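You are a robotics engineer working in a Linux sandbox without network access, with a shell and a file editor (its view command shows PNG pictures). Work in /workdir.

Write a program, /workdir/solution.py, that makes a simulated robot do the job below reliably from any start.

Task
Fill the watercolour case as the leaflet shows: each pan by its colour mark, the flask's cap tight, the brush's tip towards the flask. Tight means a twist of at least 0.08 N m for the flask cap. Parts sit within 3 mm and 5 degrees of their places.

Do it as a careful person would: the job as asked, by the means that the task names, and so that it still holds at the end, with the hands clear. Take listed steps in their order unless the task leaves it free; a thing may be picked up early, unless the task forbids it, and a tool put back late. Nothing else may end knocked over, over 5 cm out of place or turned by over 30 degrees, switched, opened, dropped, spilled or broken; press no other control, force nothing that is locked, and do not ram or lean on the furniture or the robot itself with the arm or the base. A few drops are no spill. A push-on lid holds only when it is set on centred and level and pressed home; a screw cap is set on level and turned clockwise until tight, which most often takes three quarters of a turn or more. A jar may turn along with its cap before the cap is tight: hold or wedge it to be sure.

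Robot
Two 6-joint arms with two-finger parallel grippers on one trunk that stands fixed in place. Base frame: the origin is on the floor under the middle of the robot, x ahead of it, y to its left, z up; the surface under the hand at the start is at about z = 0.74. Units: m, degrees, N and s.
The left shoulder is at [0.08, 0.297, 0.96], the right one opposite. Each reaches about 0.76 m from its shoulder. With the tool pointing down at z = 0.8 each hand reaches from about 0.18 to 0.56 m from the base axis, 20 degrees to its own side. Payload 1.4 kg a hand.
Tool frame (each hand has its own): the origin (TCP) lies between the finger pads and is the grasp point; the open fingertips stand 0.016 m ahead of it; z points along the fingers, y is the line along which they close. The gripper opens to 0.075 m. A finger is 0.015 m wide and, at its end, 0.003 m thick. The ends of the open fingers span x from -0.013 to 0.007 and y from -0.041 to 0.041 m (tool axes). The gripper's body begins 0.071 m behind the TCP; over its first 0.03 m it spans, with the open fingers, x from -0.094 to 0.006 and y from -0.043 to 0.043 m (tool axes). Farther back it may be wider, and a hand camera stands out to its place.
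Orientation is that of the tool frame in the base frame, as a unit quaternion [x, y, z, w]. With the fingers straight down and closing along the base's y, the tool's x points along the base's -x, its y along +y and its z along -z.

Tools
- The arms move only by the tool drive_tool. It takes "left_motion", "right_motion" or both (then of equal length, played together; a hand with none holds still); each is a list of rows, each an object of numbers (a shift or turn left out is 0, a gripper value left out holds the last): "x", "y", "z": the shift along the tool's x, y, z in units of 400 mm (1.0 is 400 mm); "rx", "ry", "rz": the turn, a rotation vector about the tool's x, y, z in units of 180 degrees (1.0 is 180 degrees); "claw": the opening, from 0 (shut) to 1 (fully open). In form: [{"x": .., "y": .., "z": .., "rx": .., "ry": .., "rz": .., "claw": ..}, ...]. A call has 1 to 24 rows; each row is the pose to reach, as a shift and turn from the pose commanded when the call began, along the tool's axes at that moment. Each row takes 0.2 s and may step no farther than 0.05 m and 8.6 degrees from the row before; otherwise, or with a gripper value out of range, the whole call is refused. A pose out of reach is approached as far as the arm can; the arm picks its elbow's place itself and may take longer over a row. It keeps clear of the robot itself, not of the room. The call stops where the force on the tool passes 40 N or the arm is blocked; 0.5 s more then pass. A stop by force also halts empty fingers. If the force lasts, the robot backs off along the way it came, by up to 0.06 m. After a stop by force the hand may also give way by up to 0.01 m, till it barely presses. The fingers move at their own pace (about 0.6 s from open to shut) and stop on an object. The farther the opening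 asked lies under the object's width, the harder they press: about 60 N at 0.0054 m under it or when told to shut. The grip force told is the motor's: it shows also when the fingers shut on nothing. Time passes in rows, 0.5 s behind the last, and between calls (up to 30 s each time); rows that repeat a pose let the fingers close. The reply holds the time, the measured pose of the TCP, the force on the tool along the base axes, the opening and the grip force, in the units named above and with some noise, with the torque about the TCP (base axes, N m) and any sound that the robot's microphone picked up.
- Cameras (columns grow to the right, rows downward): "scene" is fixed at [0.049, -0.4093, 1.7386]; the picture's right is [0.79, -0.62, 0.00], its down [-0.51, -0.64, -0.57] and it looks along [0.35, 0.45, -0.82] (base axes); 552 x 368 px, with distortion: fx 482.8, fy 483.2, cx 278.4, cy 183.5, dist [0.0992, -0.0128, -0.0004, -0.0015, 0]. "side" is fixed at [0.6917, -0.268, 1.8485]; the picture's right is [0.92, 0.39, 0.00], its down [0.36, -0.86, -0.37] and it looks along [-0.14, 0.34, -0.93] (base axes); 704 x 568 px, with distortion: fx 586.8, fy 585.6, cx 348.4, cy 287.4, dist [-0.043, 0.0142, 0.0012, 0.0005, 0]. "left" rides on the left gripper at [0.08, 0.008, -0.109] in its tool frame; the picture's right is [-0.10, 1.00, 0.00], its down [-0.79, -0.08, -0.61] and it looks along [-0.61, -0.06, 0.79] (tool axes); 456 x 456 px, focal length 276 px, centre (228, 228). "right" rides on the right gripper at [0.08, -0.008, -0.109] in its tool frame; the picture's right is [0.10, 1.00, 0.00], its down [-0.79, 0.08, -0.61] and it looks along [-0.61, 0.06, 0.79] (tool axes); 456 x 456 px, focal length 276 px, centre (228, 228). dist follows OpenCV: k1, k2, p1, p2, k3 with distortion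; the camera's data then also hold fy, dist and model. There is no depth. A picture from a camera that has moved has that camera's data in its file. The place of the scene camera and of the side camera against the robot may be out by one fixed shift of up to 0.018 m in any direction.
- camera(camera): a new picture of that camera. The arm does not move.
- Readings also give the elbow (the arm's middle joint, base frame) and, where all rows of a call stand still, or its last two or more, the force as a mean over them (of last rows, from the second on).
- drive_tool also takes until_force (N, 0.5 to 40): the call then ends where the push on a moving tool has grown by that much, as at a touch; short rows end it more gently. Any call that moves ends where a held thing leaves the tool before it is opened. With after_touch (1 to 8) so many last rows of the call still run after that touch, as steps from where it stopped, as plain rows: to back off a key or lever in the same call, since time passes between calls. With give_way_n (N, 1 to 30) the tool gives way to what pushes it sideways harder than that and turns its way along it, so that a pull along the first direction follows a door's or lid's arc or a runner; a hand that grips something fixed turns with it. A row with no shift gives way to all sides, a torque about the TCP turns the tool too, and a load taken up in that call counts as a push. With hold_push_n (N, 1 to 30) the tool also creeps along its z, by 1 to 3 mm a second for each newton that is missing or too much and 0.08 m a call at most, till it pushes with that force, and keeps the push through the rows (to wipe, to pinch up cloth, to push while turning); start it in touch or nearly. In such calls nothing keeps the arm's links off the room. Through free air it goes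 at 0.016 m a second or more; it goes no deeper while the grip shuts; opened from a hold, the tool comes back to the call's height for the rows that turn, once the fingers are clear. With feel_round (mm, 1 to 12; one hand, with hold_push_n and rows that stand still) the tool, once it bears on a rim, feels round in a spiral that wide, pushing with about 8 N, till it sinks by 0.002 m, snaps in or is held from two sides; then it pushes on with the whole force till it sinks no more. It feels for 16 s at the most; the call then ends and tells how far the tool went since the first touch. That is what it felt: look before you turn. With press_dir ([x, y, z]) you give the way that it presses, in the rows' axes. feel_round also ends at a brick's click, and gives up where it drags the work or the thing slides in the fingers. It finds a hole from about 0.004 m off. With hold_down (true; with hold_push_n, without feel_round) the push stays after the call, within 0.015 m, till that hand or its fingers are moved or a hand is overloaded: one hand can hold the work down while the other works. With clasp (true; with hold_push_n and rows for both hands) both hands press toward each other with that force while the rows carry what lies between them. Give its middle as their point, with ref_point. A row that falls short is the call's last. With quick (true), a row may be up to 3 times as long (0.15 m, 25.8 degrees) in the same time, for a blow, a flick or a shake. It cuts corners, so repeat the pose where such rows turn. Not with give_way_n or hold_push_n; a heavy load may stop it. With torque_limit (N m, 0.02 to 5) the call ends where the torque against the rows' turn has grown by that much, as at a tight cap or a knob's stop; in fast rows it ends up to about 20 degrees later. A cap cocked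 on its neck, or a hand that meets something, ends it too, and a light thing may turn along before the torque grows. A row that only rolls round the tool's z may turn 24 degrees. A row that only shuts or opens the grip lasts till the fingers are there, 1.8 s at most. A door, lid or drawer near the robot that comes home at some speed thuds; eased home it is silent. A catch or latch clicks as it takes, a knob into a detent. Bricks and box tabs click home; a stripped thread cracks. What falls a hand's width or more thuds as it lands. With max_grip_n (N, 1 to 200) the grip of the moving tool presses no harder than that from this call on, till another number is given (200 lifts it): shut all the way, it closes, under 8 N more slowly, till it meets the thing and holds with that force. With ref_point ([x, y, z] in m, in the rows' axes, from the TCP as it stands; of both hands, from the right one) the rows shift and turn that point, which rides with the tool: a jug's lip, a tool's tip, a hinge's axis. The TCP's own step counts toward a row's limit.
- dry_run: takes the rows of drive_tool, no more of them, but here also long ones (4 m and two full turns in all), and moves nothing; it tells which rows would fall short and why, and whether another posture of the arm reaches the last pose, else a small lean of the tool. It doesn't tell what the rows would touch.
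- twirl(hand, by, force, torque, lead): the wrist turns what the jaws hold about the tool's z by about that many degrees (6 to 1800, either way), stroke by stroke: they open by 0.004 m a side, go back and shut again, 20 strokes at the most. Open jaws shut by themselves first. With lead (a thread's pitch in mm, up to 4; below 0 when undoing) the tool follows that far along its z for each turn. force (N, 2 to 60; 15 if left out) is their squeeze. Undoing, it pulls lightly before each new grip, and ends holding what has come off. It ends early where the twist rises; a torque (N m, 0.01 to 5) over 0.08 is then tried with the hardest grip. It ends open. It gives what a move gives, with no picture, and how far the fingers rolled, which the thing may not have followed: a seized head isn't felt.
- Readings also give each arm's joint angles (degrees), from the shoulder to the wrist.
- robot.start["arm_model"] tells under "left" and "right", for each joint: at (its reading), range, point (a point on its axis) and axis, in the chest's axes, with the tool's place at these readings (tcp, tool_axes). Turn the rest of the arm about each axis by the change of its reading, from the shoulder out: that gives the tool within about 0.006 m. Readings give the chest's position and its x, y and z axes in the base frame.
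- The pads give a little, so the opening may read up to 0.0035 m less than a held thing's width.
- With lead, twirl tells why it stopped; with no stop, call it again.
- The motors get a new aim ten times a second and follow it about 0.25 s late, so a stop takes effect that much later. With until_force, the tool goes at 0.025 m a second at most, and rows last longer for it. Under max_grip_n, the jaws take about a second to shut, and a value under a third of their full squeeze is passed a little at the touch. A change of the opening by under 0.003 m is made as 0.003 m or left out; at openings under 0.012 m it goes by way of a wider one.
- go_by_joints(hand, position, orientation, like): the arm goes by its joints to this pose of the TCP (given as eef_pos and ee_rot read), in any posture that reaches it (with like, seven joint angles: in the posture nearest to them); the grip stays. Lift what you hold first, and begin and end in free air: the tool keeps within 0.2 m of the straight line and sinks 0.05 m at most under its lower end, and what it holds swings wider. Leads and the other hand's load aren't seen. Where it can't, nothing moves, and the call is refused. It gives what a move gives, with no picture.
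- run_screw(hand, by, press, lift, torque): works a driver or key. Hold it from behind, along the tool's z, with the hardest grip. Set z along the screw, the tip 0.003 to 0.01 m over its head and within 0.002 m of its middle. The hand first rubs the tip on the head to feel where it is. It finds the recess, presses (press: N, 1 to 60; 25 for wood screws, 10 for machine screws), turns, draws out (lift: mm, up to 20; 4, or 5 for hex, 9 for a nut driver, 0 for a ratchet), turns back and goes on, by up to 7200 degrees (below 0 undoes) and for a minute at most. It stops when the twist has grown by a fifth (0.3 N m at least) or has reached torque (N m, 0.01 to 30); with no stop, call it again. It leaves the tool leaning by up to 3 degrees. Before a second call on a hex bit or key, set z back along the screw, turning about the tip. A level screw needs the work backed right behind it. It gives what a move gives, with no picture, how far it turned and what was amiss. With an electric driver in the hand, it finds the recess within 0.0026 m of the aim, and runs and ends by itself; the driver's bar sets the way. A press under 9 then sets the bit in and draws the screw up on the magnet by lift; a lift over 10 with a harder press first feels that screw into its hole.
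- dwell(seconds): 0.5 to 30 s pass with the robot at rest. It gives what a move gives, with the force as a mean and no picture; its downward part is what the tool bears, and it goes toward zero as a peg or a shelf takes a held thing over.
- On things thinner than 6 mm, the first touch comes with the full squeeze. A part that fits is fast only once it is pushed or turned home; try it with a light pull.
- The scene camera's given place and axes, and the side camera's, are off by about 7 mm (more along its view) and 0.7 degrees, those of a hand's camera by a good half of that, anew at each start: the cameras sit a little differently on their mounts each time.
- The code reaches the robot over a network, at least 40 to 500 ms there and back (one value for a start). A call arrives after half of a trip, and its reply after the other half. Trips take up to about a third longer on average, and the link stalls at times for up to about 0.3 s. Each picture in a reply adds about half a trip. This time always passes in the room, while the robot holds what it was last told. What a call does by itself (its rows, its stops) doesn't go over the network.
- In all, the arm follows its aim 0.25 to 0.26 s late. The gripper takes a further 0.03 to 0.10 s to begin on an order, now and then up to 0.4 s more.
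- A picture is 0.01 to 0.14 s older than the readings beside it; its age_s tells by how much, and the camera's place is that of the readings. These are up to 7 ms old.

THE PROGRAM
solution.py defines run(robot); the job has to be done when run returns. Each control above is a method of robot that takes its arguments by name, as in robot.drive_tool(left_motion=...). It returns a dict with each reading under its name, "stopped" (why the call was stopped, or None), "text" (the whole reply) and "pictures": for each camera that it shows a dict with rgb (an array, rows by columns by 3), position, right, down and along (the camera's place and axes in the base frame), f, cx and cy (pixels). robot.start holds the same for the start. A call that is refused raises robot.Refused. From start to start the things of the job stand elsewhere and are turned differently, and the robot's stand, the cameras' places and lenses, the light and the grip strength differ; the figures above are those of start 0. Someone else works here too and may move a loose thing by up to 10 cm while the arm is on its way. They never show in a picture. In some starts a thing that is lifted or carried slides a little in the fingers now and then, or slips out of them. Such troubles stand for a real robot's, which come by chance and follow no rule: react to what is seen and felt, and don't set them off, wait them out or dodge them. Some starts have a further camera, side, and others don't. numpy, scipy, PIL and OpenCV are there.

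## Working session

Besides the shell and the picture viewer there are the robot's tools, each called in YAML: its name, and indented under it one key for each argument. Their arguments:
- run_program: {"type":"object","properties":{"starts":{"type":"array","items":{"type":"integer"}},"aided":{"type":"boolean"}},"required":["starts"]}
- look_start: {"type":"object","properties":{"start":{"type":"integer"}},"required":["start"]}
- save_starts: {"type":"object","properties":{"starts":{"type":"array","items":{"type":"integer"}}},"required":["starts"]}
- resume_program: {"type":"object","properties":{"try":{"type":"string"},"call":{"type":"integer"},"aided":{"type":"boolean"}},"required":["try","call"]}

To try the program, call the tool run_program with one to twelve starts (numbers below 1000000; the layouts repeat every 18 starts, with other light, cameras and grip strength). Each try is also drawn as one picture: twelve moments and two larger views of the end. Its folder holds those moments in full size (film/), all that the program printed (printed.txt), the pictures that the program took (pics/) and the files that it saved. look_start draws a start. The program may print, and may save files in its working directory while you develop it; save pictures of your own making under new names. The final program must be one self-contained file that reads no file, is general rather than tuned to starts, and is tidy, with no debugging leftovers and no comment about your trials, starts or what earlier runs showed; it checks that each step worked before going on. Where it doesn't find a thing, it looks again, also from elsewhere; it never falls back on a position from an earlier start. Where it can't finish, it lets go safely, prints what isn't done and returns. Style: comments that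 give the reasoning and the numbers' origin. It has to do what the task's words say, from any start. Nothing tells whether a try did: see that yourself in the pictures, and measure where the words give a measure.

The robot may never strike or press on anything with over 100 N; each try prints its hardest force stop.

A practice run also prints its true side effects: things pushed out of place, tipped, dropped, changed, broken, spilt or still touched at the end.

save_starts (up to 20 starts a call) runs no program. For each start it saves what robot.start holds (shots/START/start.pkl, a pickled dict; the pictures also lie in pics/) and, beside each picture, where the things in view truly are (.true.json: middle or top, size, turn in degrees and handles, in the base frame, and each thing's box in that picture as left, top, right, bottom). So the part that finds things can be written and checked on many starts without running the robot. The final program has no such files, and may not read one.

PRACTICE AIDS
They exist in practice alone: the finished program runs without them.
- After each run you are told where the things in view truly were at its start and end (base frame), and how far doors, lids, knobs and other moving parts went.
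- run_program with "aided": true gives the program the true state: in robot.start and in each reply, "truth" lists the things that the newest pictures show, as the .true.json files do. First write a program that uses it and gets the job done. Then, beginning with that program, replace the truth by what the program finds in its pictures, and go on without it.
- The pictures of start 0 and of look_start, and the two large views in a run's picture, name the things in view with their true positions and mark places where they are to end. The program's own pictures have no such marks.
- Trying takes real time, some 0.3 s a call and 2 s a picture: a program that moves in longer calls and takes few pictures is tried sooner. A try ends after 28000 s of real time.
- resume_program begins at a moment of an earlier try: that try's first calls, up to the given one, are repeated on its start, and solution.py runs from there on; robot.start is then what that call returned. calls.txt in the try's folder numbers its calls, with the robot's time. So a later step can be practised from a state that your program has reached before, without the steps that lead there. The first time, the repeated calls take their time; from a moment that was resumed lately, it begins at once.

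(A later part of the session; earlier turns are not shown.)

```bash
cd /workdir; cat parts/p5_find.py parts/p6_plan.py
```

```text
# ---------------------------------------------------------------- finding things

# The paints as the hand cameras show them, against a grey table, in the leaflet's order.
PAINTS = {'yellow': (215, 182, 42), 'orange': (200, 105, 42), 'red': (185, 55, 55), 'purple': (132, 75, 166),
          'blue': (55, 85, 172), 'green': (58, 132, 62), 'brown': (98, 62, 42), 'black': (48, 48, 51)}
TABLE_GREY = 70.0
KINDS = {'case': CASE, 'insert': INSERT, 'flask': FLASK, 'cap': CAP, 'brush': BRUSH, 'rest': REST,
         **dict.fromkeys(PAINTS, PAN)}
TUMBLED = {FLASK: {'lying flask': LYING_FLASK}, PAN: {'lying pan': LYING_PAN, 'upturned pan': UPTURNED_PAN}}
KINDS.update(**TUMBLED[FLASK], **TUMBLED[PAN])


def patch(centre, half):
    return np.array([(centre[0] + x * half[0], centre[1] + y * half[1], centre[2])
                     for x in (-1, -0.5, 0, 0.5, 1) for y in (-1, -0.5, 0, 0.5, 1)])


def paint_distances(colour):
    """How unlike each paint a colour is. Shade scales a paint by a quarter or so, glare adds white to it."""
    distances = []
    for paint in np.array(list(PAINTS.values()), float):
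        scatter = np.eye(3) * (4 + 0.04 * norm(paint)) ** 2 + np.outer(paint, paint) * 0.22 ** 2 + 25.0 ** 2
        distances.append((colour - paint) @ np.linalg.solve(scatter, colour - paint))
    return np.sqrt(distances)


def looks_right(picture, kind, fit):
    """Whether the thing inside the fitted edges has the colour of its kind; a pan's paint is noted."""
    spots = {CASE: CASE.edges.points[CASE.edges.parts == 'rim'] * (0.97, 0.96, 1),          # the floor may be covered
             INSERT: patch((0, 0, PLATE), (0.072, 0.005)), FLASK: patch((0, 0, SHOULDER), (0.014, 0.014)),
             BRUSH: patch((-0.02, 0, 0), (0.04, 0.003)), LYING_PAN: patch((-0.004, 0, kind.height), (0.002, 0.012)),
             }.get(kind, patch((0, 0, kind.height), 0.6 * kind.half))
    colour = picture.colour(apply(fit.T, spots))
    if colour is None:
        return False
    red, green, blue = fit.colour = colour
    if kind is PAN:
        fit.unlike = dict(zip(PAINTS, paint_distances(colour)))
        return min(fit.unlike.values()) < 4
    if kind in (FLASK, LYING_FLASK):
        return blue > 1.15 * red and max(red, 0.75 * blue) < green < 1.2 * blue
    white = colour.min() > max(0.68 * colour.max(), 70)
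    return {CASE: red > 1.45 * blue, BRUSH: red > 1.45 * green and green < 1.3 * blue}.get(kind, white)


def is_named(name, fit):
    """Whether a pan's paint is about as like that one as any other."""
    return name not in PAINTS or fit.unlike[name] < min(fit.unlike.values()) + 1.2


def facing(T):
    """The brush's frame rolled so that its z points to the camera: it looks the same from all sides."""
    eye = inv(T)[:3, 3]
    return T @ turn('x', np.arctan2(-eye[1], eye[2]))


def fit_thing(picture, kind, T, slack=(8 * MM, 0.2), unsure=None, reaches=(4, 2.5, 1.5, 1.5)):
    """Fit a thing near T (camera frame). slack is the doubt about its place and turn in its own plane,
    unsure that about its height and tilt, which by default is the camera's own."""
    height, tilt = unsure or ((1.5 * MM, 0.5 * DEG) if picture.calibration.known else (15 * MM, 3 * DEG))
    sigma = np.array([slack[0], slack[0], height, tilt, tilt, slack[1]])
    if kind is BRUSH:
        T = facing(T)
    fit = fit_edges(picture, kind.edges, T, sigma, reaches)
    fit.world = picture.T @ fit.T
    if kind is BRUSH:
        axis = fit.world[:3, 0]
        fit.world = flat(*fit.world[:3, 3], np.arctan2(axis[1], axis[0])) @ turn('y', -np.arcsin(axis[2]))
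        fit.T = inv(picture.T) @ fit.world
    return fit


def agrees(fit, part, least=4):
    good, count = fit.parts.get(part, (0, 0))
    return good >= max(least, 0.6 * count)


def fit_either_way(picture, kind, T, **options):
    """Where an outline fits both ways round, the telling part shows which is right."""
    fit = fit_thing(picture, kind, T, **options)
    if kind.telling and kind.period == np.pi:
        twin = fit_thing(picture, kind, fit.T @ turn('z', np.pi))
        fit = max(fit, twin, key=lambda f: np.dot(f.parts.get(kind.telling, (0, 0)), (2, -1)))
    least = 12 if kind is BRUSH else 4          # each end of the ferrule has 8 points, and one alone can deceive
    return fit if not kind.telling or agrees(fit, kind.telling, least) else Fit(T)


def spot(picture, kind, guess, span, turns=np.pi, keep=2):
    """All convincing fits of that kind within span and turns of the guess (base frame), the best first."""
    big, mount, fits = kind in (CASE, INSERT), picture.calibration.mount, []
    fitter = fit_either_way if turns > np.pi / 2 else fit_thing
    reaches = (10, 6, 4, 2.5, 1.5, 1.5)[0 if big else 3 if kind is PAN else 1:]       # a pan's edges lie close together
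    # Till an arm's errors are known, its tool may be tilted by more than a fit bridges.
    tilts = (0, -4 * DEG, 4 * DEG) if kind is CASE and not picture.calibration.known else (0,)
    for tilt in itertools.product(tilts, repeat=2):
        camera = picture.T @ inv(mount) @ from_vec((0, 0, 0, *tilt, 0)) @ mount
        starts = search_edges(picture, kind, inv(camera) @ guess, span, kind.yaws(turns), keep)
        fits += [fitter(picture, kind, T, reaches=reaches) for T in starts]
        if not starts or any(fit.share > 0.9 for fit in fits):
            break
    fits = [fit for fit in fits if fit.share > 0.7 and fit.whole > (0.25 if big or kind is BRUSH else 0.6)]
    return sorted((fit for fit in fits if looks_right(picture, kind, fit)), key=lambda fit: -fit.count * fit.share)


def spot_askew(picture, kind, guess, span, turns):
    """The same for a thing that may be tilted, or some millimetres higher or lower than the guess."""
    long, top = kind in (INSERT, BRUSH), shift(z=min(kind.tops))
    tips = [np.eye(4)] + [turn(axis, s * angle * DEG) for axis in 'xy' for s in (1, -1) for angle in ((5, 11) if long else (12, 28))]
    options = dict(slack=(6 * MM, 0.1), unsure=(6 * MM, 6 * DEG), reaches=(8, 5, 2.5, 1.5, 1.5) if long else (4, 2.5, 1.5, 1.5))
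    fitter = fit_either_way if turns > np.pi / 2 else fit_thing
    fits = [fitter(picture, kind, inv(picture.T) @ guess, **options)]
    for T in search_edges(picture, kind, inv(picture.T) @ level(guess), span, kind.yaws(turns), 2 + int(span / 0.015)):
        fits += [fitter(picture, kind, T @ top @ tip @ inv(top), **options) for tip in tips]
    fits = [fit for fit in fits if fit.share > 0.6 and fit.whole > (0.25 if long else 0.5)]
    return sorted((fit for fit in fits if looks_right(picture, kind, fit)), key=lambda fit: -fit.count * fit.share)


def viewpoints(hand, target, heights, row=125):
    """Poses within easy reach from which the target shows at that row, above the fingertips. They keep
    short of x = 0.62 m, as the leaflet stands behind the things. Each comes with a cost."""
    found = []
    for height, swing, lean, side_lean in itertools.product(
            heights, np.arange(-70, 71, 17.5) * DEG, np.arange(0, 38, 7.5) * DEG, (-14 * DEG, 0, 14 * DEG)):
        T = tool_pose((0, 0, height), hand.azimuth(target) + swing, lean, side_lean)
        camera = T @ hand.calibration.mount
        ray = camera[:3, :3] @ (0, (row - 228) / 276, 1)
        distance = (target[2] - camera[2, 3]) / ray[2]
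        T[:2, 3] = target[:2] - (camera[:3, 3] + distance * ray)[:2]
        if hand.margin(T) > 10 * DEG and 0.15 < T[0, 3] < 0.62 and hand.outward * T[1, 3] > -0.17:
            found.append((distance + 0.15 * (lean + abs(side_lean)) + 0.05 * abs(swing), T))
    return sorted(found, key=lambda entry: entry[0])


class Scene:
    """Both hands, and where each thing was last seen."""

    HIGH = 1.0         # from this height a pan is 15 pixels wide, and eight views cover an arm's reach
    SCAN = [(50, 0.25, 0), (5, 0.25, 0), (-40, 0.25, 0), (-45, 0.38, 10), (-5, 0.38, 10), (35, 0.38, 10),
            (15, 0.5, 24), (-25, 0.5, 24)]        # azimuth outward, distance from the arm's base, lean

    def __init__(self, robot):
        self.hands = [Hand(robot, 'left'), Hand(robot, 'right')]
        self.at, self.case_moves = {}, 0
        self.placed = set()          # the things that sit in their places, and so go where the case goes
        self.fallen = set()          # the things that may lie tilted, or on something else
        self.places = {'insert': INSERT_PLACE, **{name: INSERT_PLACE @ shift(*xy) for name, xy in zip(PAINTS, POCKETS)},
                       'flask': shift(*SOCKET, FLOOR), 'cap': shift(*SOCKET, FLOOR + SHOULDER), 'brush': BRUSH_PLACE}

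    def set_case(self, T):
        self.at['case'] = level(T)
        self.at.update({name: self.at['case'] @ self.places[name] for name in self.placed})

    def bodies(self, *but):
        """Corners of what may hide the case or the insert."""
        found = []
        for name, T in self.at.items():
            kind = KINDS[name]
            if name not in (*but, 'case', 'rest'):
                found += [apply(T, box_corners(*solid)) for solid in kind.solids]
                found += [apply(T, box_corners((0, 0, PLATE / 2), (*kind.half, PLATE / 2)))] * (kind is INSERT)
        return found

    def post(self, hand, azimuth, distance, lean=0):
        heading = hand.outward * azimuth * DEG
        p = ARM_BASE[hand.side][:2] + distance * np.array([np.cos(heading), np.sin(heading)])
        return tool_pose((*p, self.HIGH), heading, lean * DEG)

    def use(self, hand):
        """Get the other hand out of the way."""
        for other in self.hands:
            rest = self.post(other, *self.SCAN[0])
            if other is not hand and norm(other.pose[:3, 3] - rest[:3, 3]) > 0.04:
                other.travel(rest, TABLE + 0.14)

    def nearer(self, name):
        return min(self.hands, key=lambda hand: norm(self.at[name][:2, 3] - ARM_BASE[hand.side][:2]))

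    def scan(self, swing=0):
        """Pictures of the whole table. Most of what they show is its dark grey top, which sets each
        camera's brightness and colour balance."""
        pictures = []
        for hand in self.hands[::-1]:
            self.use(hand)
            for azimuth, distance, lean in self.SCAN:
                hand.travel(self.post(hand, azimuth + swing, distance, lean), TABLE + 0.14, Hand.FULL_GAP)
                pictures.append(hand.look())
            own = [picture.raw[:180:4, ::4] for picture in pictures[-len(self.SCAN):]]
            hand.calibration.gain = TABLE_GREY / np.median(own, (0, 1, 2))
        return pictures

    @staticmethod
    def sightings(pictures, kind, z=TABLE):
        """Fits of that kind anywhere on the table in these pictures, the best first."""
        fits = []
        for picture in pictures:
            ray = picture.T[:3, :3] @ picture.rays((228, 130))
            middle = picture.T[:3, 3] + ray * (z - picture.T[2, 3]) / ray[2]
            for fit in spot(picture, kind, flat(*middle, 0), 0.3, keep=10 if kind is PAN else 3):
                fit.quality = fit.share * fit.whole - norm(fit.T[:3, 3])
                if 0.12 < fit.world[0, 3] < 0.83 and abs(fit.world[1, 3]) < 0.72:       # farther out are the leaflet's drawings
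                    fits.append(fit)
        return sorted(fits, key=lambda f: -f.quality)

    def note(self, pictures, names):
        """Take the places of these things from a scan; those that it doesn't show are forgotten."""
        for name in names:
            self.at.pop(name, None)
        for name in ('case', 'insert', 'flask', 'cap', 'brush'):
            if name in names:
                fits = self.sightings(pictures, KINDS[name], TABLE + BRUSH_ON_REST * (name == 'brush'))
                for fit in [fit for fit in fits if not self.taken(name, fit)][:1]:
                    self.at[name] = level(fit.world)
        if 'brush' in self.at:
            self.at.setdefault('rest', self.at['brush'])
        wanted = [name for name in PAINTS if name in names]
        if wanted:
            groups = []          # the sightings of one pan each
            for fit in self.sightings(pictures, PAN):
                same = [group for group in groups if norm(group[0].world[:2, 3] - fit.world[:2, 3]) < 0.022]
                if same:
                    same[0].append(fit)
                elif not self.taken(wanted[0], fit):
                    groups.append([fit])
            # Glare makes a paint look like another in one view or two, but no two pans have the same.
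            cost = np.array([[np.mean(np.sort([fit.unlike[name] for fit in group])[:2]) for name in wanted]
                             for group in groups]).reshape(-1, len(wanted))
            quality = np.array([group[0].quality for group in groups])[:, None]
            for k, n in zip(*linear_sum_assignment(np.minimum(cost, 5) - 3 * quality)):
                if cost[k, n] < 3.5:
                    self.at[wanted[n]] = level(groups[k][0].world)

    def taken(self, name, fit):
        """Whether another small thing is known to be where this fit is."""
        return any(norm(T[:2, 3] - fit.world[:2, 3]) < 0.015 for other, T in self.at.items()
                   if other != name and KINDS[other] in (PAN, FLASK, CAP))

    def see_case(self, picture, span=0.04):
        """Find the case in the picture, also where it has been pushed aside."""
        fits = spot(picture.without(self.bodies()), CASE, self.at['case'], span, 8 * DEG, 4)
        if not fits:
            fits = spot(picture, CASE, self.at['case'], 0.15)
            self.case_moves += bool(fits)
        if fits:
            self.set_case(flat(*fits[0].world[:2, 3], TABLE, yaw_of(fits[0].world)))
        return fits[0] if fits else None

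    def view_case(self, hand):
        """A look at the whole case, where it was or else anywhere."""
        self.use(hand)
        for _, T in viewpoints(hand, self.at['case'][:3, 3], TABLE + np.array([0.17, 0.24]))[:40:13]:
            hand.travel(T, gap=Hand.FULL_GAP)
            if self.see_case(hand.look()):
                return True
        for fit in self.sightings(self.scan(), CASE)[:1]:
            self.set_case(flat(*fit.world[:2, 3], TABLE, yaw_of(fit.world)))
            self.case_moves += 1
            return True
        return False

    def learn_from_case(self, hand, picture):
        fit = self.see_case(picture)
        if not fit or fit.share < 0.8:
            return False
        hand.calibration.views.append((picture.q, fit, self.case_moves))
        hand.calibration.solve()
        self.set_case(flat(*(picture.T @ fit.T)[:2, 3], TABLE, yaw_of(picture.T @ fit.T)))
        return True

    def calibrate(self):
        """Each hand looks at the case in postures as unlike as may be. The nearer one goes first and
        tells the other where the case is, so that both work in the same frame."""
        first = self.nearer('case')
        for hand in sorted(self.hands, key=lambda hand: hand is not first):
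            self.use(hand)
            if hand is not first and first.calibration.known:
                hand.calibration.anchors[self.case_moves] = self.at['case']
< truncated lines 279-427 >
...free spots and ways

FINGERTIP, TIP_HALF = 16 * MM, 6 * MM        # the tips' flat ends lie this far ahead of the TCP


def grasp_pose(tips, heading, lean):
    """The tool with the middle of its pads over the point tips, and its lowest corner at that point's height."""
    T = tool_pose((0, 0, 0), heading, lean)
    T[:2, 3] = tips[:2] - 11 * MM * T[:2, 2]
    T[2, 3] = tips[2] + FINGERTIP * np.cos(lean) + TIP_HALF * abs(np.sin(lean))
    return T


class Grasps:
    """Ways to hold a kind of thing, as tool poses in its frame. The fingers always close square on its
    sides, but they may lean in their own plane, which adds reach at the cost of a flatter view."""

    def __init__(self, options, leans=range(-10, 41, 5)):
        rows = [(grasp_pose(np.array(tips) * MM, heading * DEG, lean * DEG), roll * DEG, width * MM, lean,
                 cost + (lean / 22) ** 2 + (roll / 40) ** 2) for tips, heading, width, cost, roll in options for lean in leans]
        self.upright, rolls, self.width, self.lean, self.cost = map(np.array, zip(*rows))
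        self.taken = np.array([turn('x', roll) for roll in rolls]) @ self.upright     # a round handle can be taken from aside


def square_options(height, half, long_cost=0.0):
    return [((0, 0, height), heading, 2 * half[heading % 180 == 0] / MM, long_cost * (heading % 180 == 0), 0)
            for heading in (0, 90, 180, 270)]


WALL_MIDDLE, WALL = np.add(CASE_HALF, CASE_INNER) / 2 / MM, (CASE_HALF[0] - CASE_INNER[0]) / MM
GRASPS = {
    # A pan's foot goes 6 mm into its pocket, the flask's 11.5 mm into its socket.
    PAN: Grasps(square_options(6.5, PAN_HALF, 0.3)),
    FLASK: Grasps(square_options(18, FLASK_HALF)),
    INSERT: Grasps(square_options(PLATE / MM + 2.5, TAB_HALF, 1.0)),
    CAP: Grasps([((0, 0, 3.5), heading, 2 * CAP_RADIUS / MM, 0, 0) for heading in range(0, 360, 30)]),
    # Between the notches of the rest and of the cradles. Held by the ferrule it may droop, so that is a last resort.
    BRUSH: Grasps([((x, 0, -depth), heading, 10, 4 * (x > 20) + (depth < 6), roll) for x in (-14, -4, 6, 47) for depth in (7, 4.5)
                   for heading in (0, 180) for roll in range(-60, 61, 10)], range(-10, 41, 10)),
    **{kind: Grasps([((0, 0, height), heading, 2 * kind.half[1] / MM, 0, 0) for heading in (0, 180)], range(-45, 46, 5))
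       for kind, height in ((LYING_FLASK, 12), (LYING_PAN, 7), (UPTURNED_PAN, 4))},
    # The case is dragged by a wall, best near the wall's middle.
    CASE: Grasps([((*xy, FLOOR / MM + 1.5), heading + back, WALL, (norm(xy) / 110) ** 2, 0) for s in (1, -1) for back in (0, 180)
                  for heading, spots in ((0, [(x, s * WALL_MIDDLE[1]) for x in range(-100, 101, 25)]),
                                         (90, [(s * WALL_MIDDLE[0], y) for y in range(-60, 61, 30)])) for xy in spots]),
}


@functools.cache
def gripper_points(gap):
    """Points on the fingers, the gripper's body and the camera, and the extra room that each should have."""
    fingers = []
    for z in (16, 12, 8, 4, 0, -5, -10, -16, -24, -34, -46, -60):
        far, thick = np.interp(-z, (-16, 15, 71), (-6, -36, -88)), np.interp(-z, (-16, 1, 19, 43, 71), (3, 5.7, 10.6, 20, 32))
        for share in np.linspace(0, 1, 7):
            fingers += [(6 + share * (far - 6), s * (gap / MM / 2 + out), z) for s in (1, -1) for out in (0, thick + share * (3 - thick))]
    body = list(itertools.product(np.linspace(-94, 6, 6), np.linspace(-43, 43, 5), (-71, -101)))
    camera = list(itertools.product((52, 80, 108), (-30, 0, 30), (-88, -110, -135)))
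    return np.array(fingers + body + camera) * MM, np.r_[np.zeros(len(fingers)), np.full(len(body + camera), 6 * MM)]


def strain(hand, T, least=2.5 * DEG):
    """A cost for tool poses that grows near the joints' limits and is endless beyond them, at the trunk
    or across the middle. The elbow's last 50 degrees give only 5 cm of reach, so they count for less."""
    q = hand.calibration.readings(T)
    margin = np.minimum((q - JOINT_LOW) * (1, 1, 0.55, 1, 1, 1), JOINT_HIGH - q).min(-1)
    allowed = (margin > least) & (hand.outward * T[..., 1, 3] > -0.19) & (into_trunk(T) == 0) & hand.calibration.known
    return np.where(allowed, (np.maximum(0, 28 * DEG - margin) / (14 * DEG)) ** 2, np.inf)


def room(poses, half, points):
    """For each level pose of a rectangle, its distance from the nearest of the points."""
    local = np.einsum('pji,pnj->pni', poses[:, :2, :2], points[None, :, :2] - poses[:, None, :2, 3])
    return norm(np.maximum(abs(local) - half, 0)).min(1)


def slide(start, end, late=0.0):
    """Level poses from start to end; the turn begins only after the share late of the way."""
    way, angle = end[:3, 3] - start[:3, 3], wrap(yaw_of(end) - yaw_of(start))
    shares = np.linspace(0, 1, 3 + int((norm(way) + 0.15 * abs(angle)) / 0.012))
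    return np.array([flat(*start[:3, 3] + way * min(1, share / (1 - late / 2)),
                          yaw_of(start) + angle * max(0, (share - late) / (1 - late))) for share in shares])


class Hold:
    """A way to take a thing: the tool's pose in its frame as it is taken and as it is to be put down at goal."""

    def __init__(self, name, hand, grasps, k, goal, cost):
        self.name, self.kind, self.hand, self.goal, self.cost = name, KINDS[name], hand, goal, cost
        self.taken, self.grasp, self.width = grasps.taken[k], grasps.upright[k], grasps.width[k]
        self.opening = self.width + 7 * MM          # 3.5 mm a side frees the thing and spares its neighbours

    @property
    def pose(self):
        """Where the held thing is."""
        return self.hand.pose @ inv(self.grasp)


class Planner(Scene):
    """What can be reached, and what is in the way."""

    SMALL = (PAN, FLASK, CAP)          # these can be set aside
    STEEPEST = {INSERT: 25, PAN: 25, FLASK: 25, CAP: 0, BRUSH: 35}      # lean for putting in; the wrist twirls about z

    def distances(self, points, but):
        """How far each point is from the things, leaving out the one named. Level ground does no harm
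        to fingertips that touch it, so it counts as 3 mm lower."""
        least = points[:, 2] - TABLE + 3 * MM
        for name, at in self.at.items():
            if name != but and norm(at[:2, 3] - points[0, :2]) < 0.3:
                local = apply(inv(at), points)
                if name in ('case', 'insert'):
                    over = (abs(local[:, :2]) < KINDS[name].half).all(1)
                    least = np.minimum(least, np.where(over, local[:, 2] - (FLOOR if name == 'case' else PLATE) + 3 * MM, np.inf))
                for centre, half in KINDS[name].solids:
                    least = np.minimum(least, norm(np.maximum(abs(local - centre) - half, 0)))
        return least

    def clearance(self, T, gap, but):
        points, extra = gripper_points(round(gap, 3))
        return (self.distances(apply(T, points), but) - extra).min()

    def variants(self, name):
        """The thing's place in the case, in each of the turns at which it fits."""
        count = {PAN: 2, FLASK: 4, CAP: 12}.get(KINDS[name], 1)
        return np.array([self.places[name] @ turn('z', 2 * np.pi * k / count) for k in range(count)])

    def costs(self, hand, name, goals, final):
        """For each grasp the cost of taking the thing, and for each goal and grasp that of putting it there."""
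        grasps = GRASPS[KINDS[name]]
        usable = abs(grasps.lean) <= (self.STEEPEST[KINDS[name]] if final else 90)
        above = shift(z=0.02) @ goals[..., None, :, :] @ grasps.upright
        putting = (2 * strain(hand, above, 10 * DEG) if final else strain(hand, above)) + grasps.cost
        if final and name == 'cap':
            # The TCP lies behind the wrist's axis, so a twirl needs most reach as it passes zero roll.
            at = above.reshape(-1, *above.shape[-3:])[:, 0, :3, 3]
            middles = np.array([tool_pose(p, hand.azimuth(p)) for p in at])
            putting = putting + 2 * strain(hand, middles, 12 * DEG).reshape(*goals.shape[:-2], 1)
        return strain(hand, self.at[name] @ grasps.taken), np.where(usable, putting, np.inf)

    def plan(self, name, goals, final, goal_costs=0.0):
        """The best Hold that takes the thing from where it is to one of the goals, or None."""
        grasps, best = GRASPS[KINDS[name]], None
        total = np.array([sum(self.costs(hand, name, goals, final)) + np.reshape(goal_costs, (-1, 1)) for hand in self.hands])
        for flat_index in np.argsort(total, None)[:600]:
            h, g, k = np.unravel_index(flat_index, total.shape)
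            if total[h, g, k] >= (best.cost if best else np.inf):
                break
            hold = Hold(name, self.hands[h], grasps, k, goals[g], total[h, g, k])
            gap = min(self.clearance(self.at[name] @ hold.taken, hold.opening, name),
                      self.clearance(hold.goal @ hold.grasp, hold.opening, name))
            hold.cost += max(0, 5 * MM - gap) / (2 * MM)
            if gap > 1 * MM and (best is None or hold.cost < best.cost):
                best = hold
        return best

    def footprints(self, but=()):
        return {name: apply(T, KINDS[name].footprint) for name, T in self.at.items() if name not in (*but, *self.placed)}

    def blockers(self, name, poses, margin):
        """The things nearer than margin to this one in any of these poses, and nearer than they are now."""
        half, now = KINDS[name].half, self.at[name][None]
        return [other for other, points in self.footprints([name]).items()
                if room(poses, half, points).min() < (margin if KINDS[other] in self.SMALL
                                                      else min(margin / 2, 0.7 * room(now, half, points)[0]))]

    def toll(self, blockers):
        """Setting a small thing aside takes a while; the others stay where they are."""
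        return sum(1.0 if KINDS[name] in self.SMALL else 50.0 for name in blockers)

    def free_spots(self, name, keep_off, margin=0.018):
        """Poses on the table within easy reach, with room for the fingers all round, and the cost of each."""
        kind, now = KINDS[name], self.at[name]
        z = TABLE + BRUSH_HALF[1] * (kind is BRUSH)
        turns = (0,) if kind is CAP else np.arange(0, 180 if kind in (PAN, FLASK) else 360, 30) * DEG
        spots = np.array([flat(x, y, z, yaw) for x in np.arange(0.29, 0.54, 0.04) for y in np.arange(-0.52, 0.53, 0.04) for yaw in turns])
        fixed = [points for other, points in self.footprints([name]).items() if kind is not INSERT or KINDS[other] not in self.SMALL]
        space = room(spots, kind.half, np.concatenate(fixed + keep_off))
        near_edge = (spots[:, 0, 3] - abs(spots[:, 0, :2]) @ kind.half) < 0.24        # the table may begin there
        cost = 3 * norm(spots[:, :2, 3] - now[:2, 3]) + 40 * np.maximum(0, 0.04 - space) + np.where(near_edge, np.inf, 0)
        if kind is INSERT:
            cost += sum(room(spots, kind.half, points) < 0.02 for other, points in self.footprints().items() if KINDS[other] in self.SMALL)
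        use = (space > margin) & np.isfinite(cost)
        return spots[use], cost[use]

    def ease(self, name, spots):
        """For each spot, the cost of going on from there into the case."""
        grasps, goals = GRASPS[KINDS[name]], self.at['case'] @ self.variants(name)
        return np.min([(strain(hand, spots[:, None] @ grasps.taken) + self.costs(hand, name, goals, True)[1].min(0)).min(1)
                       for hand in self.hands], 0)

    def work_cost(self, cases):
        """For each pose of the case, how hard the steps that remain would be."""
        total = np.zeros(len(cases))
        for name in self.places.keys() & self.at.keys() - self.placed:
            goals = cases[:, None] @ self.variants(name)[:1 if name == 'cap' else None]
            costs = [self.costs(hand, name, goals, True) for hand in self.hands]
            direct = np.min([(taking + putting).min((1, 2)) for taking, putting in costs], 0)
            afresh = np.min([putting.min((1, 2)) for _, putting in costs], 0)
            weight = 0.4 if name in PAINTS else 1.0
            total += weight * np.minimum(np.minimum(direct, afresh + (8 if name == 'brush' else 3)), 40)
        return total

    def case_route(self):
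        """The way to a place where both arms work on the case with their fingers about upright, and what
        stands in that way; None if it is well enough where it is."""
        now = self.at['case']
        ends = np.array([flat(x, y, TABLE, yaw_of(now) + angle * DEG) for x in (0.36, 0.39, 0.42) for y in (-0.08, -0.05, -0.02, 0.01, 0.04)
                         for angle in range(-100, 101, 10)])
        ends = ends[ends[:, 0, 3] - abs(ends[:, 0, :2]) @ CASE_HALF > 0.225]       # a corner may overhang a little
        turns = np.array([abs(wrap(yaw_of(end) - yaw_of(now))) for end in ends])
        slight = (turns < 5 * DEG) & (norm(ends[:, :2, 3] - now[:2, 3]) < 0.02)       # within a drag's own error
        cost = np.where(slight, np.inf, self.work_cost(ends) + turns)
        farthest = max(0.70, now[0, 3] + abs(now[0, :2]) @ CASE_HALF + 2 * MM)      # the leaflet stands behind
        best = (self.work_cost(now[None])[0] - 1.5, None, [])
        for k in np.argsort(cost):
            for late in (0.0, 0.5) if cost[k] < best[0] else ():
                way = slide(now, ends[k], late)
                blockers = self.blockers('case', way, 0.02)
                total = cost[k] + self.toll(blockers) + 0.1 * late
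                if total < best[0] and (way[:, 0, 3] + abs(way[:, 0, :2]) @ CASE_HALF).max() < farthest:
                    best = (total, way, blockers)
        return best[1:]

    def case_handle(self, way):
        """The Hold on a wall with which the case gets farthest along the way, and how far that is."""
        grasps, options = GRASPS[CASE], []
        for hand in self.hands:
            strains = strain(hand, way[:, None] @ grasps.taken)
            counts = np.cumprod(np.isfinite(strains), 0).sum(0)
            options += [(grasps.cost[k] + 0.5 * strains[:count, k].mean() + 0.5 * strains[0, k] - 8 * count / len(way), hand, k, count)
                        for k, count in enumerate(counts) if count > 1]
        for cost, hand, k, count in sorted(options, key=lambda option: option[0]):
            hold = Hold('case', hand, grasps, k, way[count - 1], cost)
            hold.opening = 0.022
            if self.clearance(way[0] @ hold.taken, hold.opening + 4 * MM, 'case') > 3 * MM and self.wall_free(hold):
                return hold, way[:count]
        return None, None

    @staticmethod
    def wall_free(hold):
        """Whether the fingers miss the socket, the cradles and the other walls."""
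        points = apply(hold.taken, gripper_points(round(hold.opening, 3))[0])
        return all(norm(np.maximum(abs(points - centre) - half, 0)).min() > 3 * MM for centre, half in CASE.solids)
```

```bash
cd /workdir; cat parts/p7_job.py
```

```text
# ---------------------------------------------------------------- handling

class Handler(Planner):
    """Taking, carrying and setting down loose things, and dragging the big ones."""

    HOVER = 0.045          # from this far above a grasp the thing shows whole, ahead of the fingertips

    def settle(self, hand, T, tolerance=1.5 * MM, tries=3):
        """Friction leaves the tool a little off; what is missing is added to the command. The steps are
        small, so that a tool that is caught on something doesn't wind up a push."""
        for _ in range(tries):
            miss = T[:3, 3] - hand.pose[:3, 3]
            if norm(miss) < tolerance or norm(miss) > 0.012:
                break
            hand.drive([shift(*unit(miss) * min(0.8 * norm(miss), 3.5 * MM)) @ hand.command] * 2)
        return norm(T[:3, 3] - hand.pose[:3, 3])

    def close_on(self, hold):
        """From above the thing, go down and shut the fingers. True if they hold its width."""
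        hand, T = hold.hand, self.at[hold.name] @ hold.taken
        if norm(hand.pose[:3, 3] - T[:3, 3]) < 0.1 and hand.move(hand.lifted(T, 0.022), T, speed=0.05):
            self.settle(hand, T)
            hand.fingers(0)
            if self.holds(hold):
                # The pads square the thing up and centre it; in their own plane it stays as it stood.
                off = to_vec(inv(T) @ hand.pose) * (1, 0, 1, 0, 1, 0)
                hold.grasp, hand.hold = hold.grasp @ from_vec(off), hold
                return True
        self.let_go(hold)
        return False

    @staticmethod
    def holds(hold):
        """The pads give, so that the opening reads up to 3.5 mm under the width."""
        return -4 * MM < hold.hand.gap - hold.width < 2.5 * MM

    def opening(self, hold, T):
        """As wide as the neighbours of the thing allow with the tool at T."""
        wide = [gap for gap in hold.width + np.array([22, 16, 11]) * MM if self.clearance(T, gap, hold.name) > 3 * MM]
        return hold.opening if hold.kind is CASE else (*wide, hold.opening)[0]

    def let_go(self, hold):
        hold.hand.fingers(self.opening(hold, hold.hand.pose))
        hold.hand.hold = None
        hold.hand.rise(self.HOVER, 0.05)

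    def pick(self, name, choose):
        """Take the thing in the way that choose() gives, after a last look at it; None if there is no way."""
        for _ in range(6):
            hold = choose() if name in self.at else None
            if hold is None:
                return None
            hand, before = hold.hand, self.at[name]
            self.use(hand)
            hand.travel(hand.lifted(before @ hold.taken, self.HOVER), gap=self.opening(hold, before @ hold.taken))
            picture = hand.look()
            if name in self.fallen:
                seen = self.see_askew(picture, name, 0.015, 15 * DEG)
            else:
                seen = self.see(picture, name, 0.02, 12 * DEG) or self.see(picture, name, 0.13, np.pi)
            if not seen:
                self.search(name)
                continue
            change = to_vec(inv(before) @ self.at[name])
            if norm(change[:3]) > 0.02 or norm(change[3:]) > 12 * DEG or not self.close_on(hold):
                continue
            self.see_held(hold, hand.look(), fresh=True)
            self.fallen.add(name)
            hand.rise(0.025, 0.05)
            if self.holds(hold):
                return hold
            self.put_back(hold)
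        return None

    def see_held(self, hold, picture, fresh=False):
        """Measure how the thing sits in the fingers. One picture hardly tells its distance, so it counts as
        being at the height at which it was taken, till it has plainly slid or swung."""
        across, mount = abs(hold.grasp[:3, 1]), hold.hand.calibration.mount
        seen = inv(hold.grasp @ mount)
        roll = inv(seen) @ facing(seen) if hold.kind is BRUSH else np.eye(4)

        def fit(doubt, swing=0, ahead=0, down=0):
            """doubt is how far it may be off along the pads and in height (mm), and in swing (degrees)."""
            sigma = np.r_[np.interp(across[:2], (0, 1), (doubt[0], 0.3)) * MM, doubt[1] * MM, np.interp(across, (0, 1), (0.4, doubt[2])) * DEG]
            moved = hold.grasp @ shift(ahead * MM) @ turn('y', swing * DEG) @ inv(hold.grasp) @ shift(z=-down * MM)
            T = seen @ moved @ roll
            return fit_edges(picture, hold.kind.edges, T, sigma, (5, 3, 1.5, 1.5), T if swing else seen @ roll)

        if fresh:
            best = max((fit((2, 0.7, 1), ahead=ahead) for ahead in (0, 3, -3)), key=lambda f: f.count)
        else:
            best = still = fit_edges(picture, hold.kind.edges, seen @ roll, np.repeat((0.05 * MM, 0.05 * DEG), 3), (1.5,))
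            for guess in itertools.product((0, 10, -10, 22, -22), (0, 4, -4), (0, 4, 8, 12)):
                if best.share > 0.82:
                    break
                other = fit((1, 4, 2), *guess)
                if other.share > 0.65 and other.count > max(1.3 * still.count, 1.1 * best.count):
                    best = other
        if best.share < 0.45 or best.count < 12:
            return False
        hold.grasp = inv(mount @ best.T @ inv(roll))
        self.at[hold.name] = hold.pose
        self.fit = best
        return True

    def carry(self, hold, goal):
        """To the goal, just high enough to clear what lies under the way: should it slip, it won't fall far."""
        hand, T = hold.hand, goal @ hold.grasp
        way = np.array([level(step @ inv(hold.grasp)) for step in [hand.pose] + hand.route(T, 0)])
        tops = [at[2, 3] + max(centre[2] + half[2] for centre, half in KINDS[name].solids) for name, at in self.at.items()
                if name != hold.name and room(way, hold.kind.half, apply(at, KINDS[name].footprint)).min() < 0.03]
        hand.travel(T, max(tops + [TABLE + PAN_TOP]) + 0.016 + T[2, 3] - goal[2, 3])
        self.at[hold.name] = hold.pose
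        return self.holds(hold)

    def set_down(self, hold, spot):
        """Carry the thing to that spot on the table and press it down a little, so that it surely stands."""
        hand = hold.hand
        if self.carry(hold, shift(z=0.02) @ spot):
            self.see_held(hold, hand.look())
            T = spot @ hold.grasp
            hand.move(hand.lifted(T, 0.01), shift(z=-2 * MM) @ T, speed=0.04)
        if not self.holds(hold):
            return self.put_back(hold)
        self.at[hold.name] = flat(*hold.pose[:2, 3], spot[2, 3], yaw_of(hold.pose))
        self.fallen.discard(hold.name)
        self.let_go(hold)

    def put_back(self, hold):
        """Empty the hand: what it still holds goes to the nearest free spot, what it has lost is looked for."""
        self.at[hold.name] = hold.pose
        if self.holds(hold):
            spots, costs = self.free_spots(hold.name, [])
            spots = spots[:, None] @ np.array([np.eye(4), turn('z', np.pi)])
            costs = costs[:, None] + strain(hold.hand, spots @ hold.grasp)
            self.set_down(hold, spots[np.unravel_index(costs.argmin(), costs.shape)])
        else:
            hold.hand.hold = None
            hold.hand.rise(self.HOVER, 0.05)
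            self.search(hold.name)

    def set_aside(self, name, keep_off=(), for_grasp=False):
        """Move the thing to a free spot, one from which it goes well into the case if for_grasp."""
        def choose():
            spots, costs = self.free_spots(name, list(keep_off))
            costs = costs + np.minimum(self.ease(name, spots), np.inf if for_grasp else 4) * (1.0 if for_grasp else 0.3)
            best = np.argsort(costs)[:150]
            return self.plan(name, spots[best], False, costs[best]) if len(best) else None

        if KINDS[name] is INSERT and (hold := choose()):
            self.make_room(name, hold.goal[None])
        hold = self.pick(name, choose)
        if hold:
            self.set_down(hold, hold.goal)
        return bool(hold)

    def stand_up(self, form):
        """Take a tumbled thing with the fingers leaning one way and put it down, leaning the other way, on the
        edge of its foot: so far past its balance that it drops upright. Where the arm can't lean that far,
        the thing is only brought nearer. True if it was moved."""
        kind = KINDS[form]
        edge, balance = shift(-kind.half[0]), np.arctan2(kind.half[0], kind.height / 2)
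        angles = np.array([0, *np.minimum(balance + np.array([15, 22, 30, 40]) * DEG, np.pi / 2)])
        tips = np.array([edge @ turn('y', -angle) @ inv(edge) for angle in angles])

        def choose():
            spots, costs = self.free_spots(form, [], 0.03)
            best = np.argsort(costs)[:80]
            return self.plan(form, (spots[best, None] @ tips).reshape(-1, 4, 4), False,
                             costs[best, None] + (12, 3, 1.5, 0.5, 0)) if len(best) else None

        hold = self.pick(form, choose)
        if hold:
            T = hold.goal @ hold.grasp
            hold.hand.travel(hold.hand.lifted(T, 0.02), TABLE + 0.1)
            if self.holds(hold):
                hold.hand.move(shift(z=-1 * MM) @ T, speed=0.03)
            self.at[form] = hold.pose
            self.let_go(hold)
        return bool(hold)

    def search(self, name):
        """A thing that is found tumbled is stood up, and looked for again."""
        for _ in range(5):
            if super().search(name):
                return True
            form = next((form for form in TUMBLED.get(KINDS[name], ()) if form in self.at), None)
            if form is None or not self.stand_up(form) and form in self.at:
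                return False
            if form in self.at:
                self.at[name] = self.at.pop(form)
                self.fallen.add(name)
        return False

    def make_room(self, name, poses):
        """Set aside the small things that this one would meet in those poses."""
        swept = [apply(T, KINDS[name].footprint) for T in (*poses[:-1:4], poses[-1])]
        return all([self.set_aside(other, swept) for other in self.blockers(name, poses, 0.02) if KINDS[other] in self.SMALL])

    def bring_case(self):
        """Drag the empty or part-filled case to where both arms reach into it. True if it was moved."""
        moved = False
        for _ in range(8):
            way, blockers = self.case_route()
            if way is None:
                break
            if blockers:
                self.make_room('case', way)
                if self.blockers('case', way, 0.012):
                    continue
            hold, way = self.case_handle(way)
            if hold is None:
                break
            hand = hold.hand
            if not self.view_case(hand) or norm(to_vec(inv(way[0]) @ self.at['case']) * (1, 1, 0, 0, 0, 0.15)) > 0.025:
                continue
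            hand.travel(hand.lifted(self.at['case'] @ hold.taken, self.HOVER), gap=hold.opening)
            self.see_base(hand.look(), shift(*hold.taken[:3, 3]))
            if self.close_on(hold):
                grip = inv(self.at['case']) @ hand.pose
                path = [flat(*T[:2, 3], self.at['case'][2, 3], yaw_of(T)) @ grip for T in way[1:]]
                if hand.follow(path):          # the soft arm trails under the load; that is made up for, then eased
                    hand.drive([shift(*path[-1][:2, 3] - hand.pose[:2, 3]) @ hand.command] * 2)
                    hand.follow([hand.pose])
                self.set_case(hand.pose @ inv(grip))
                self.case_moves, moved = self.case_moves + 1, True
                self.let_go(hold)
            self.view_case(hand)
        return moved

    def pull_insert(self):
        """Hook the shut fingers into a pocket and draw the insert along the table, towards the arm."""
        hand = self.nearer('insert')
        for _ in range(3):
            now = self.at['insert']
            inward = np.arctan2(*(ARM_BASE[hand.side][:2] - now[:2, 3])[::-1])
            length = max(0.06, norm(ARM_BASE[hand.side][:2] - now[:2, 3]) - 0.5)
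            ways = [(abs(angle) / 40, slide(now, shift(*apply(turn('z', inward + angle * DEG), (length / np.cos(angle * DEG), 0, 0))) @ now))
                    for angle in range(-40, 41, 10)]
            way = min(ways, key=lambda way: way[0] + self.toll(self.blockers('insert', way[1], 0.02)))[1]
            self.make_room('insert', way)
            pull = way[-1, :3, 3] - now[:3, 3]
            options = []
            for pocket, swing, lean in itertools.product(POCKETS, range(-90, 91, 30), range(0, 46, 5)):
                tips = apply(now, (*pocket, 2.5 * MM))
                T = shift(*tips) @ turn('z', hand.azimuth(tips)) @ turn('y', -lean * DEG) @ tool_pose((0, 0, 0), swing * DEG)
                T = shift(z=TIP_HALF * np.sin(lean * DEG)) @ T @ shift(z=-FINGERTIP)
                arm = tips - now[:3, 3]          # pulled ahead of its middle, the insert trails without turning
                cost = strain(hand, T) + strain(hand, shift(*pull) @ T) + (lean / 30) ** 2 + 4 * (1 - unit(arm) @ unit(pull))
                options.append((cost, T))
            T = next((T for cost, T in sorted(options, key=lambda option: option[0])
                      if np.isfinite(cost) and self.clearance(T, 0.0, None) > 1.5 * MM), None)
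            if T is None:
                return False
            self.use(hand)
            hand.travel(hand.lifted(T, self.HOVER), gap=0)
            if not (self.see(hand.look(), 'insert', 0.025, 12 * DEG)):
                if not self.search('insert'):
                    return False
                continue
            T = self.at['insert'] @ inv(now) @ T
            hand.move(hand.lifted(T, 0.02), T, speed=0.05)
            self.settle(hand, T)
            hand.move(shift(*pull) @ T, speed=0.05)
            hand.rise(self.HOVER, 0.05)
            self.at['insert'] = shift(*pull) @ self.at['insert']
            return self.search('insert')
        return False
```

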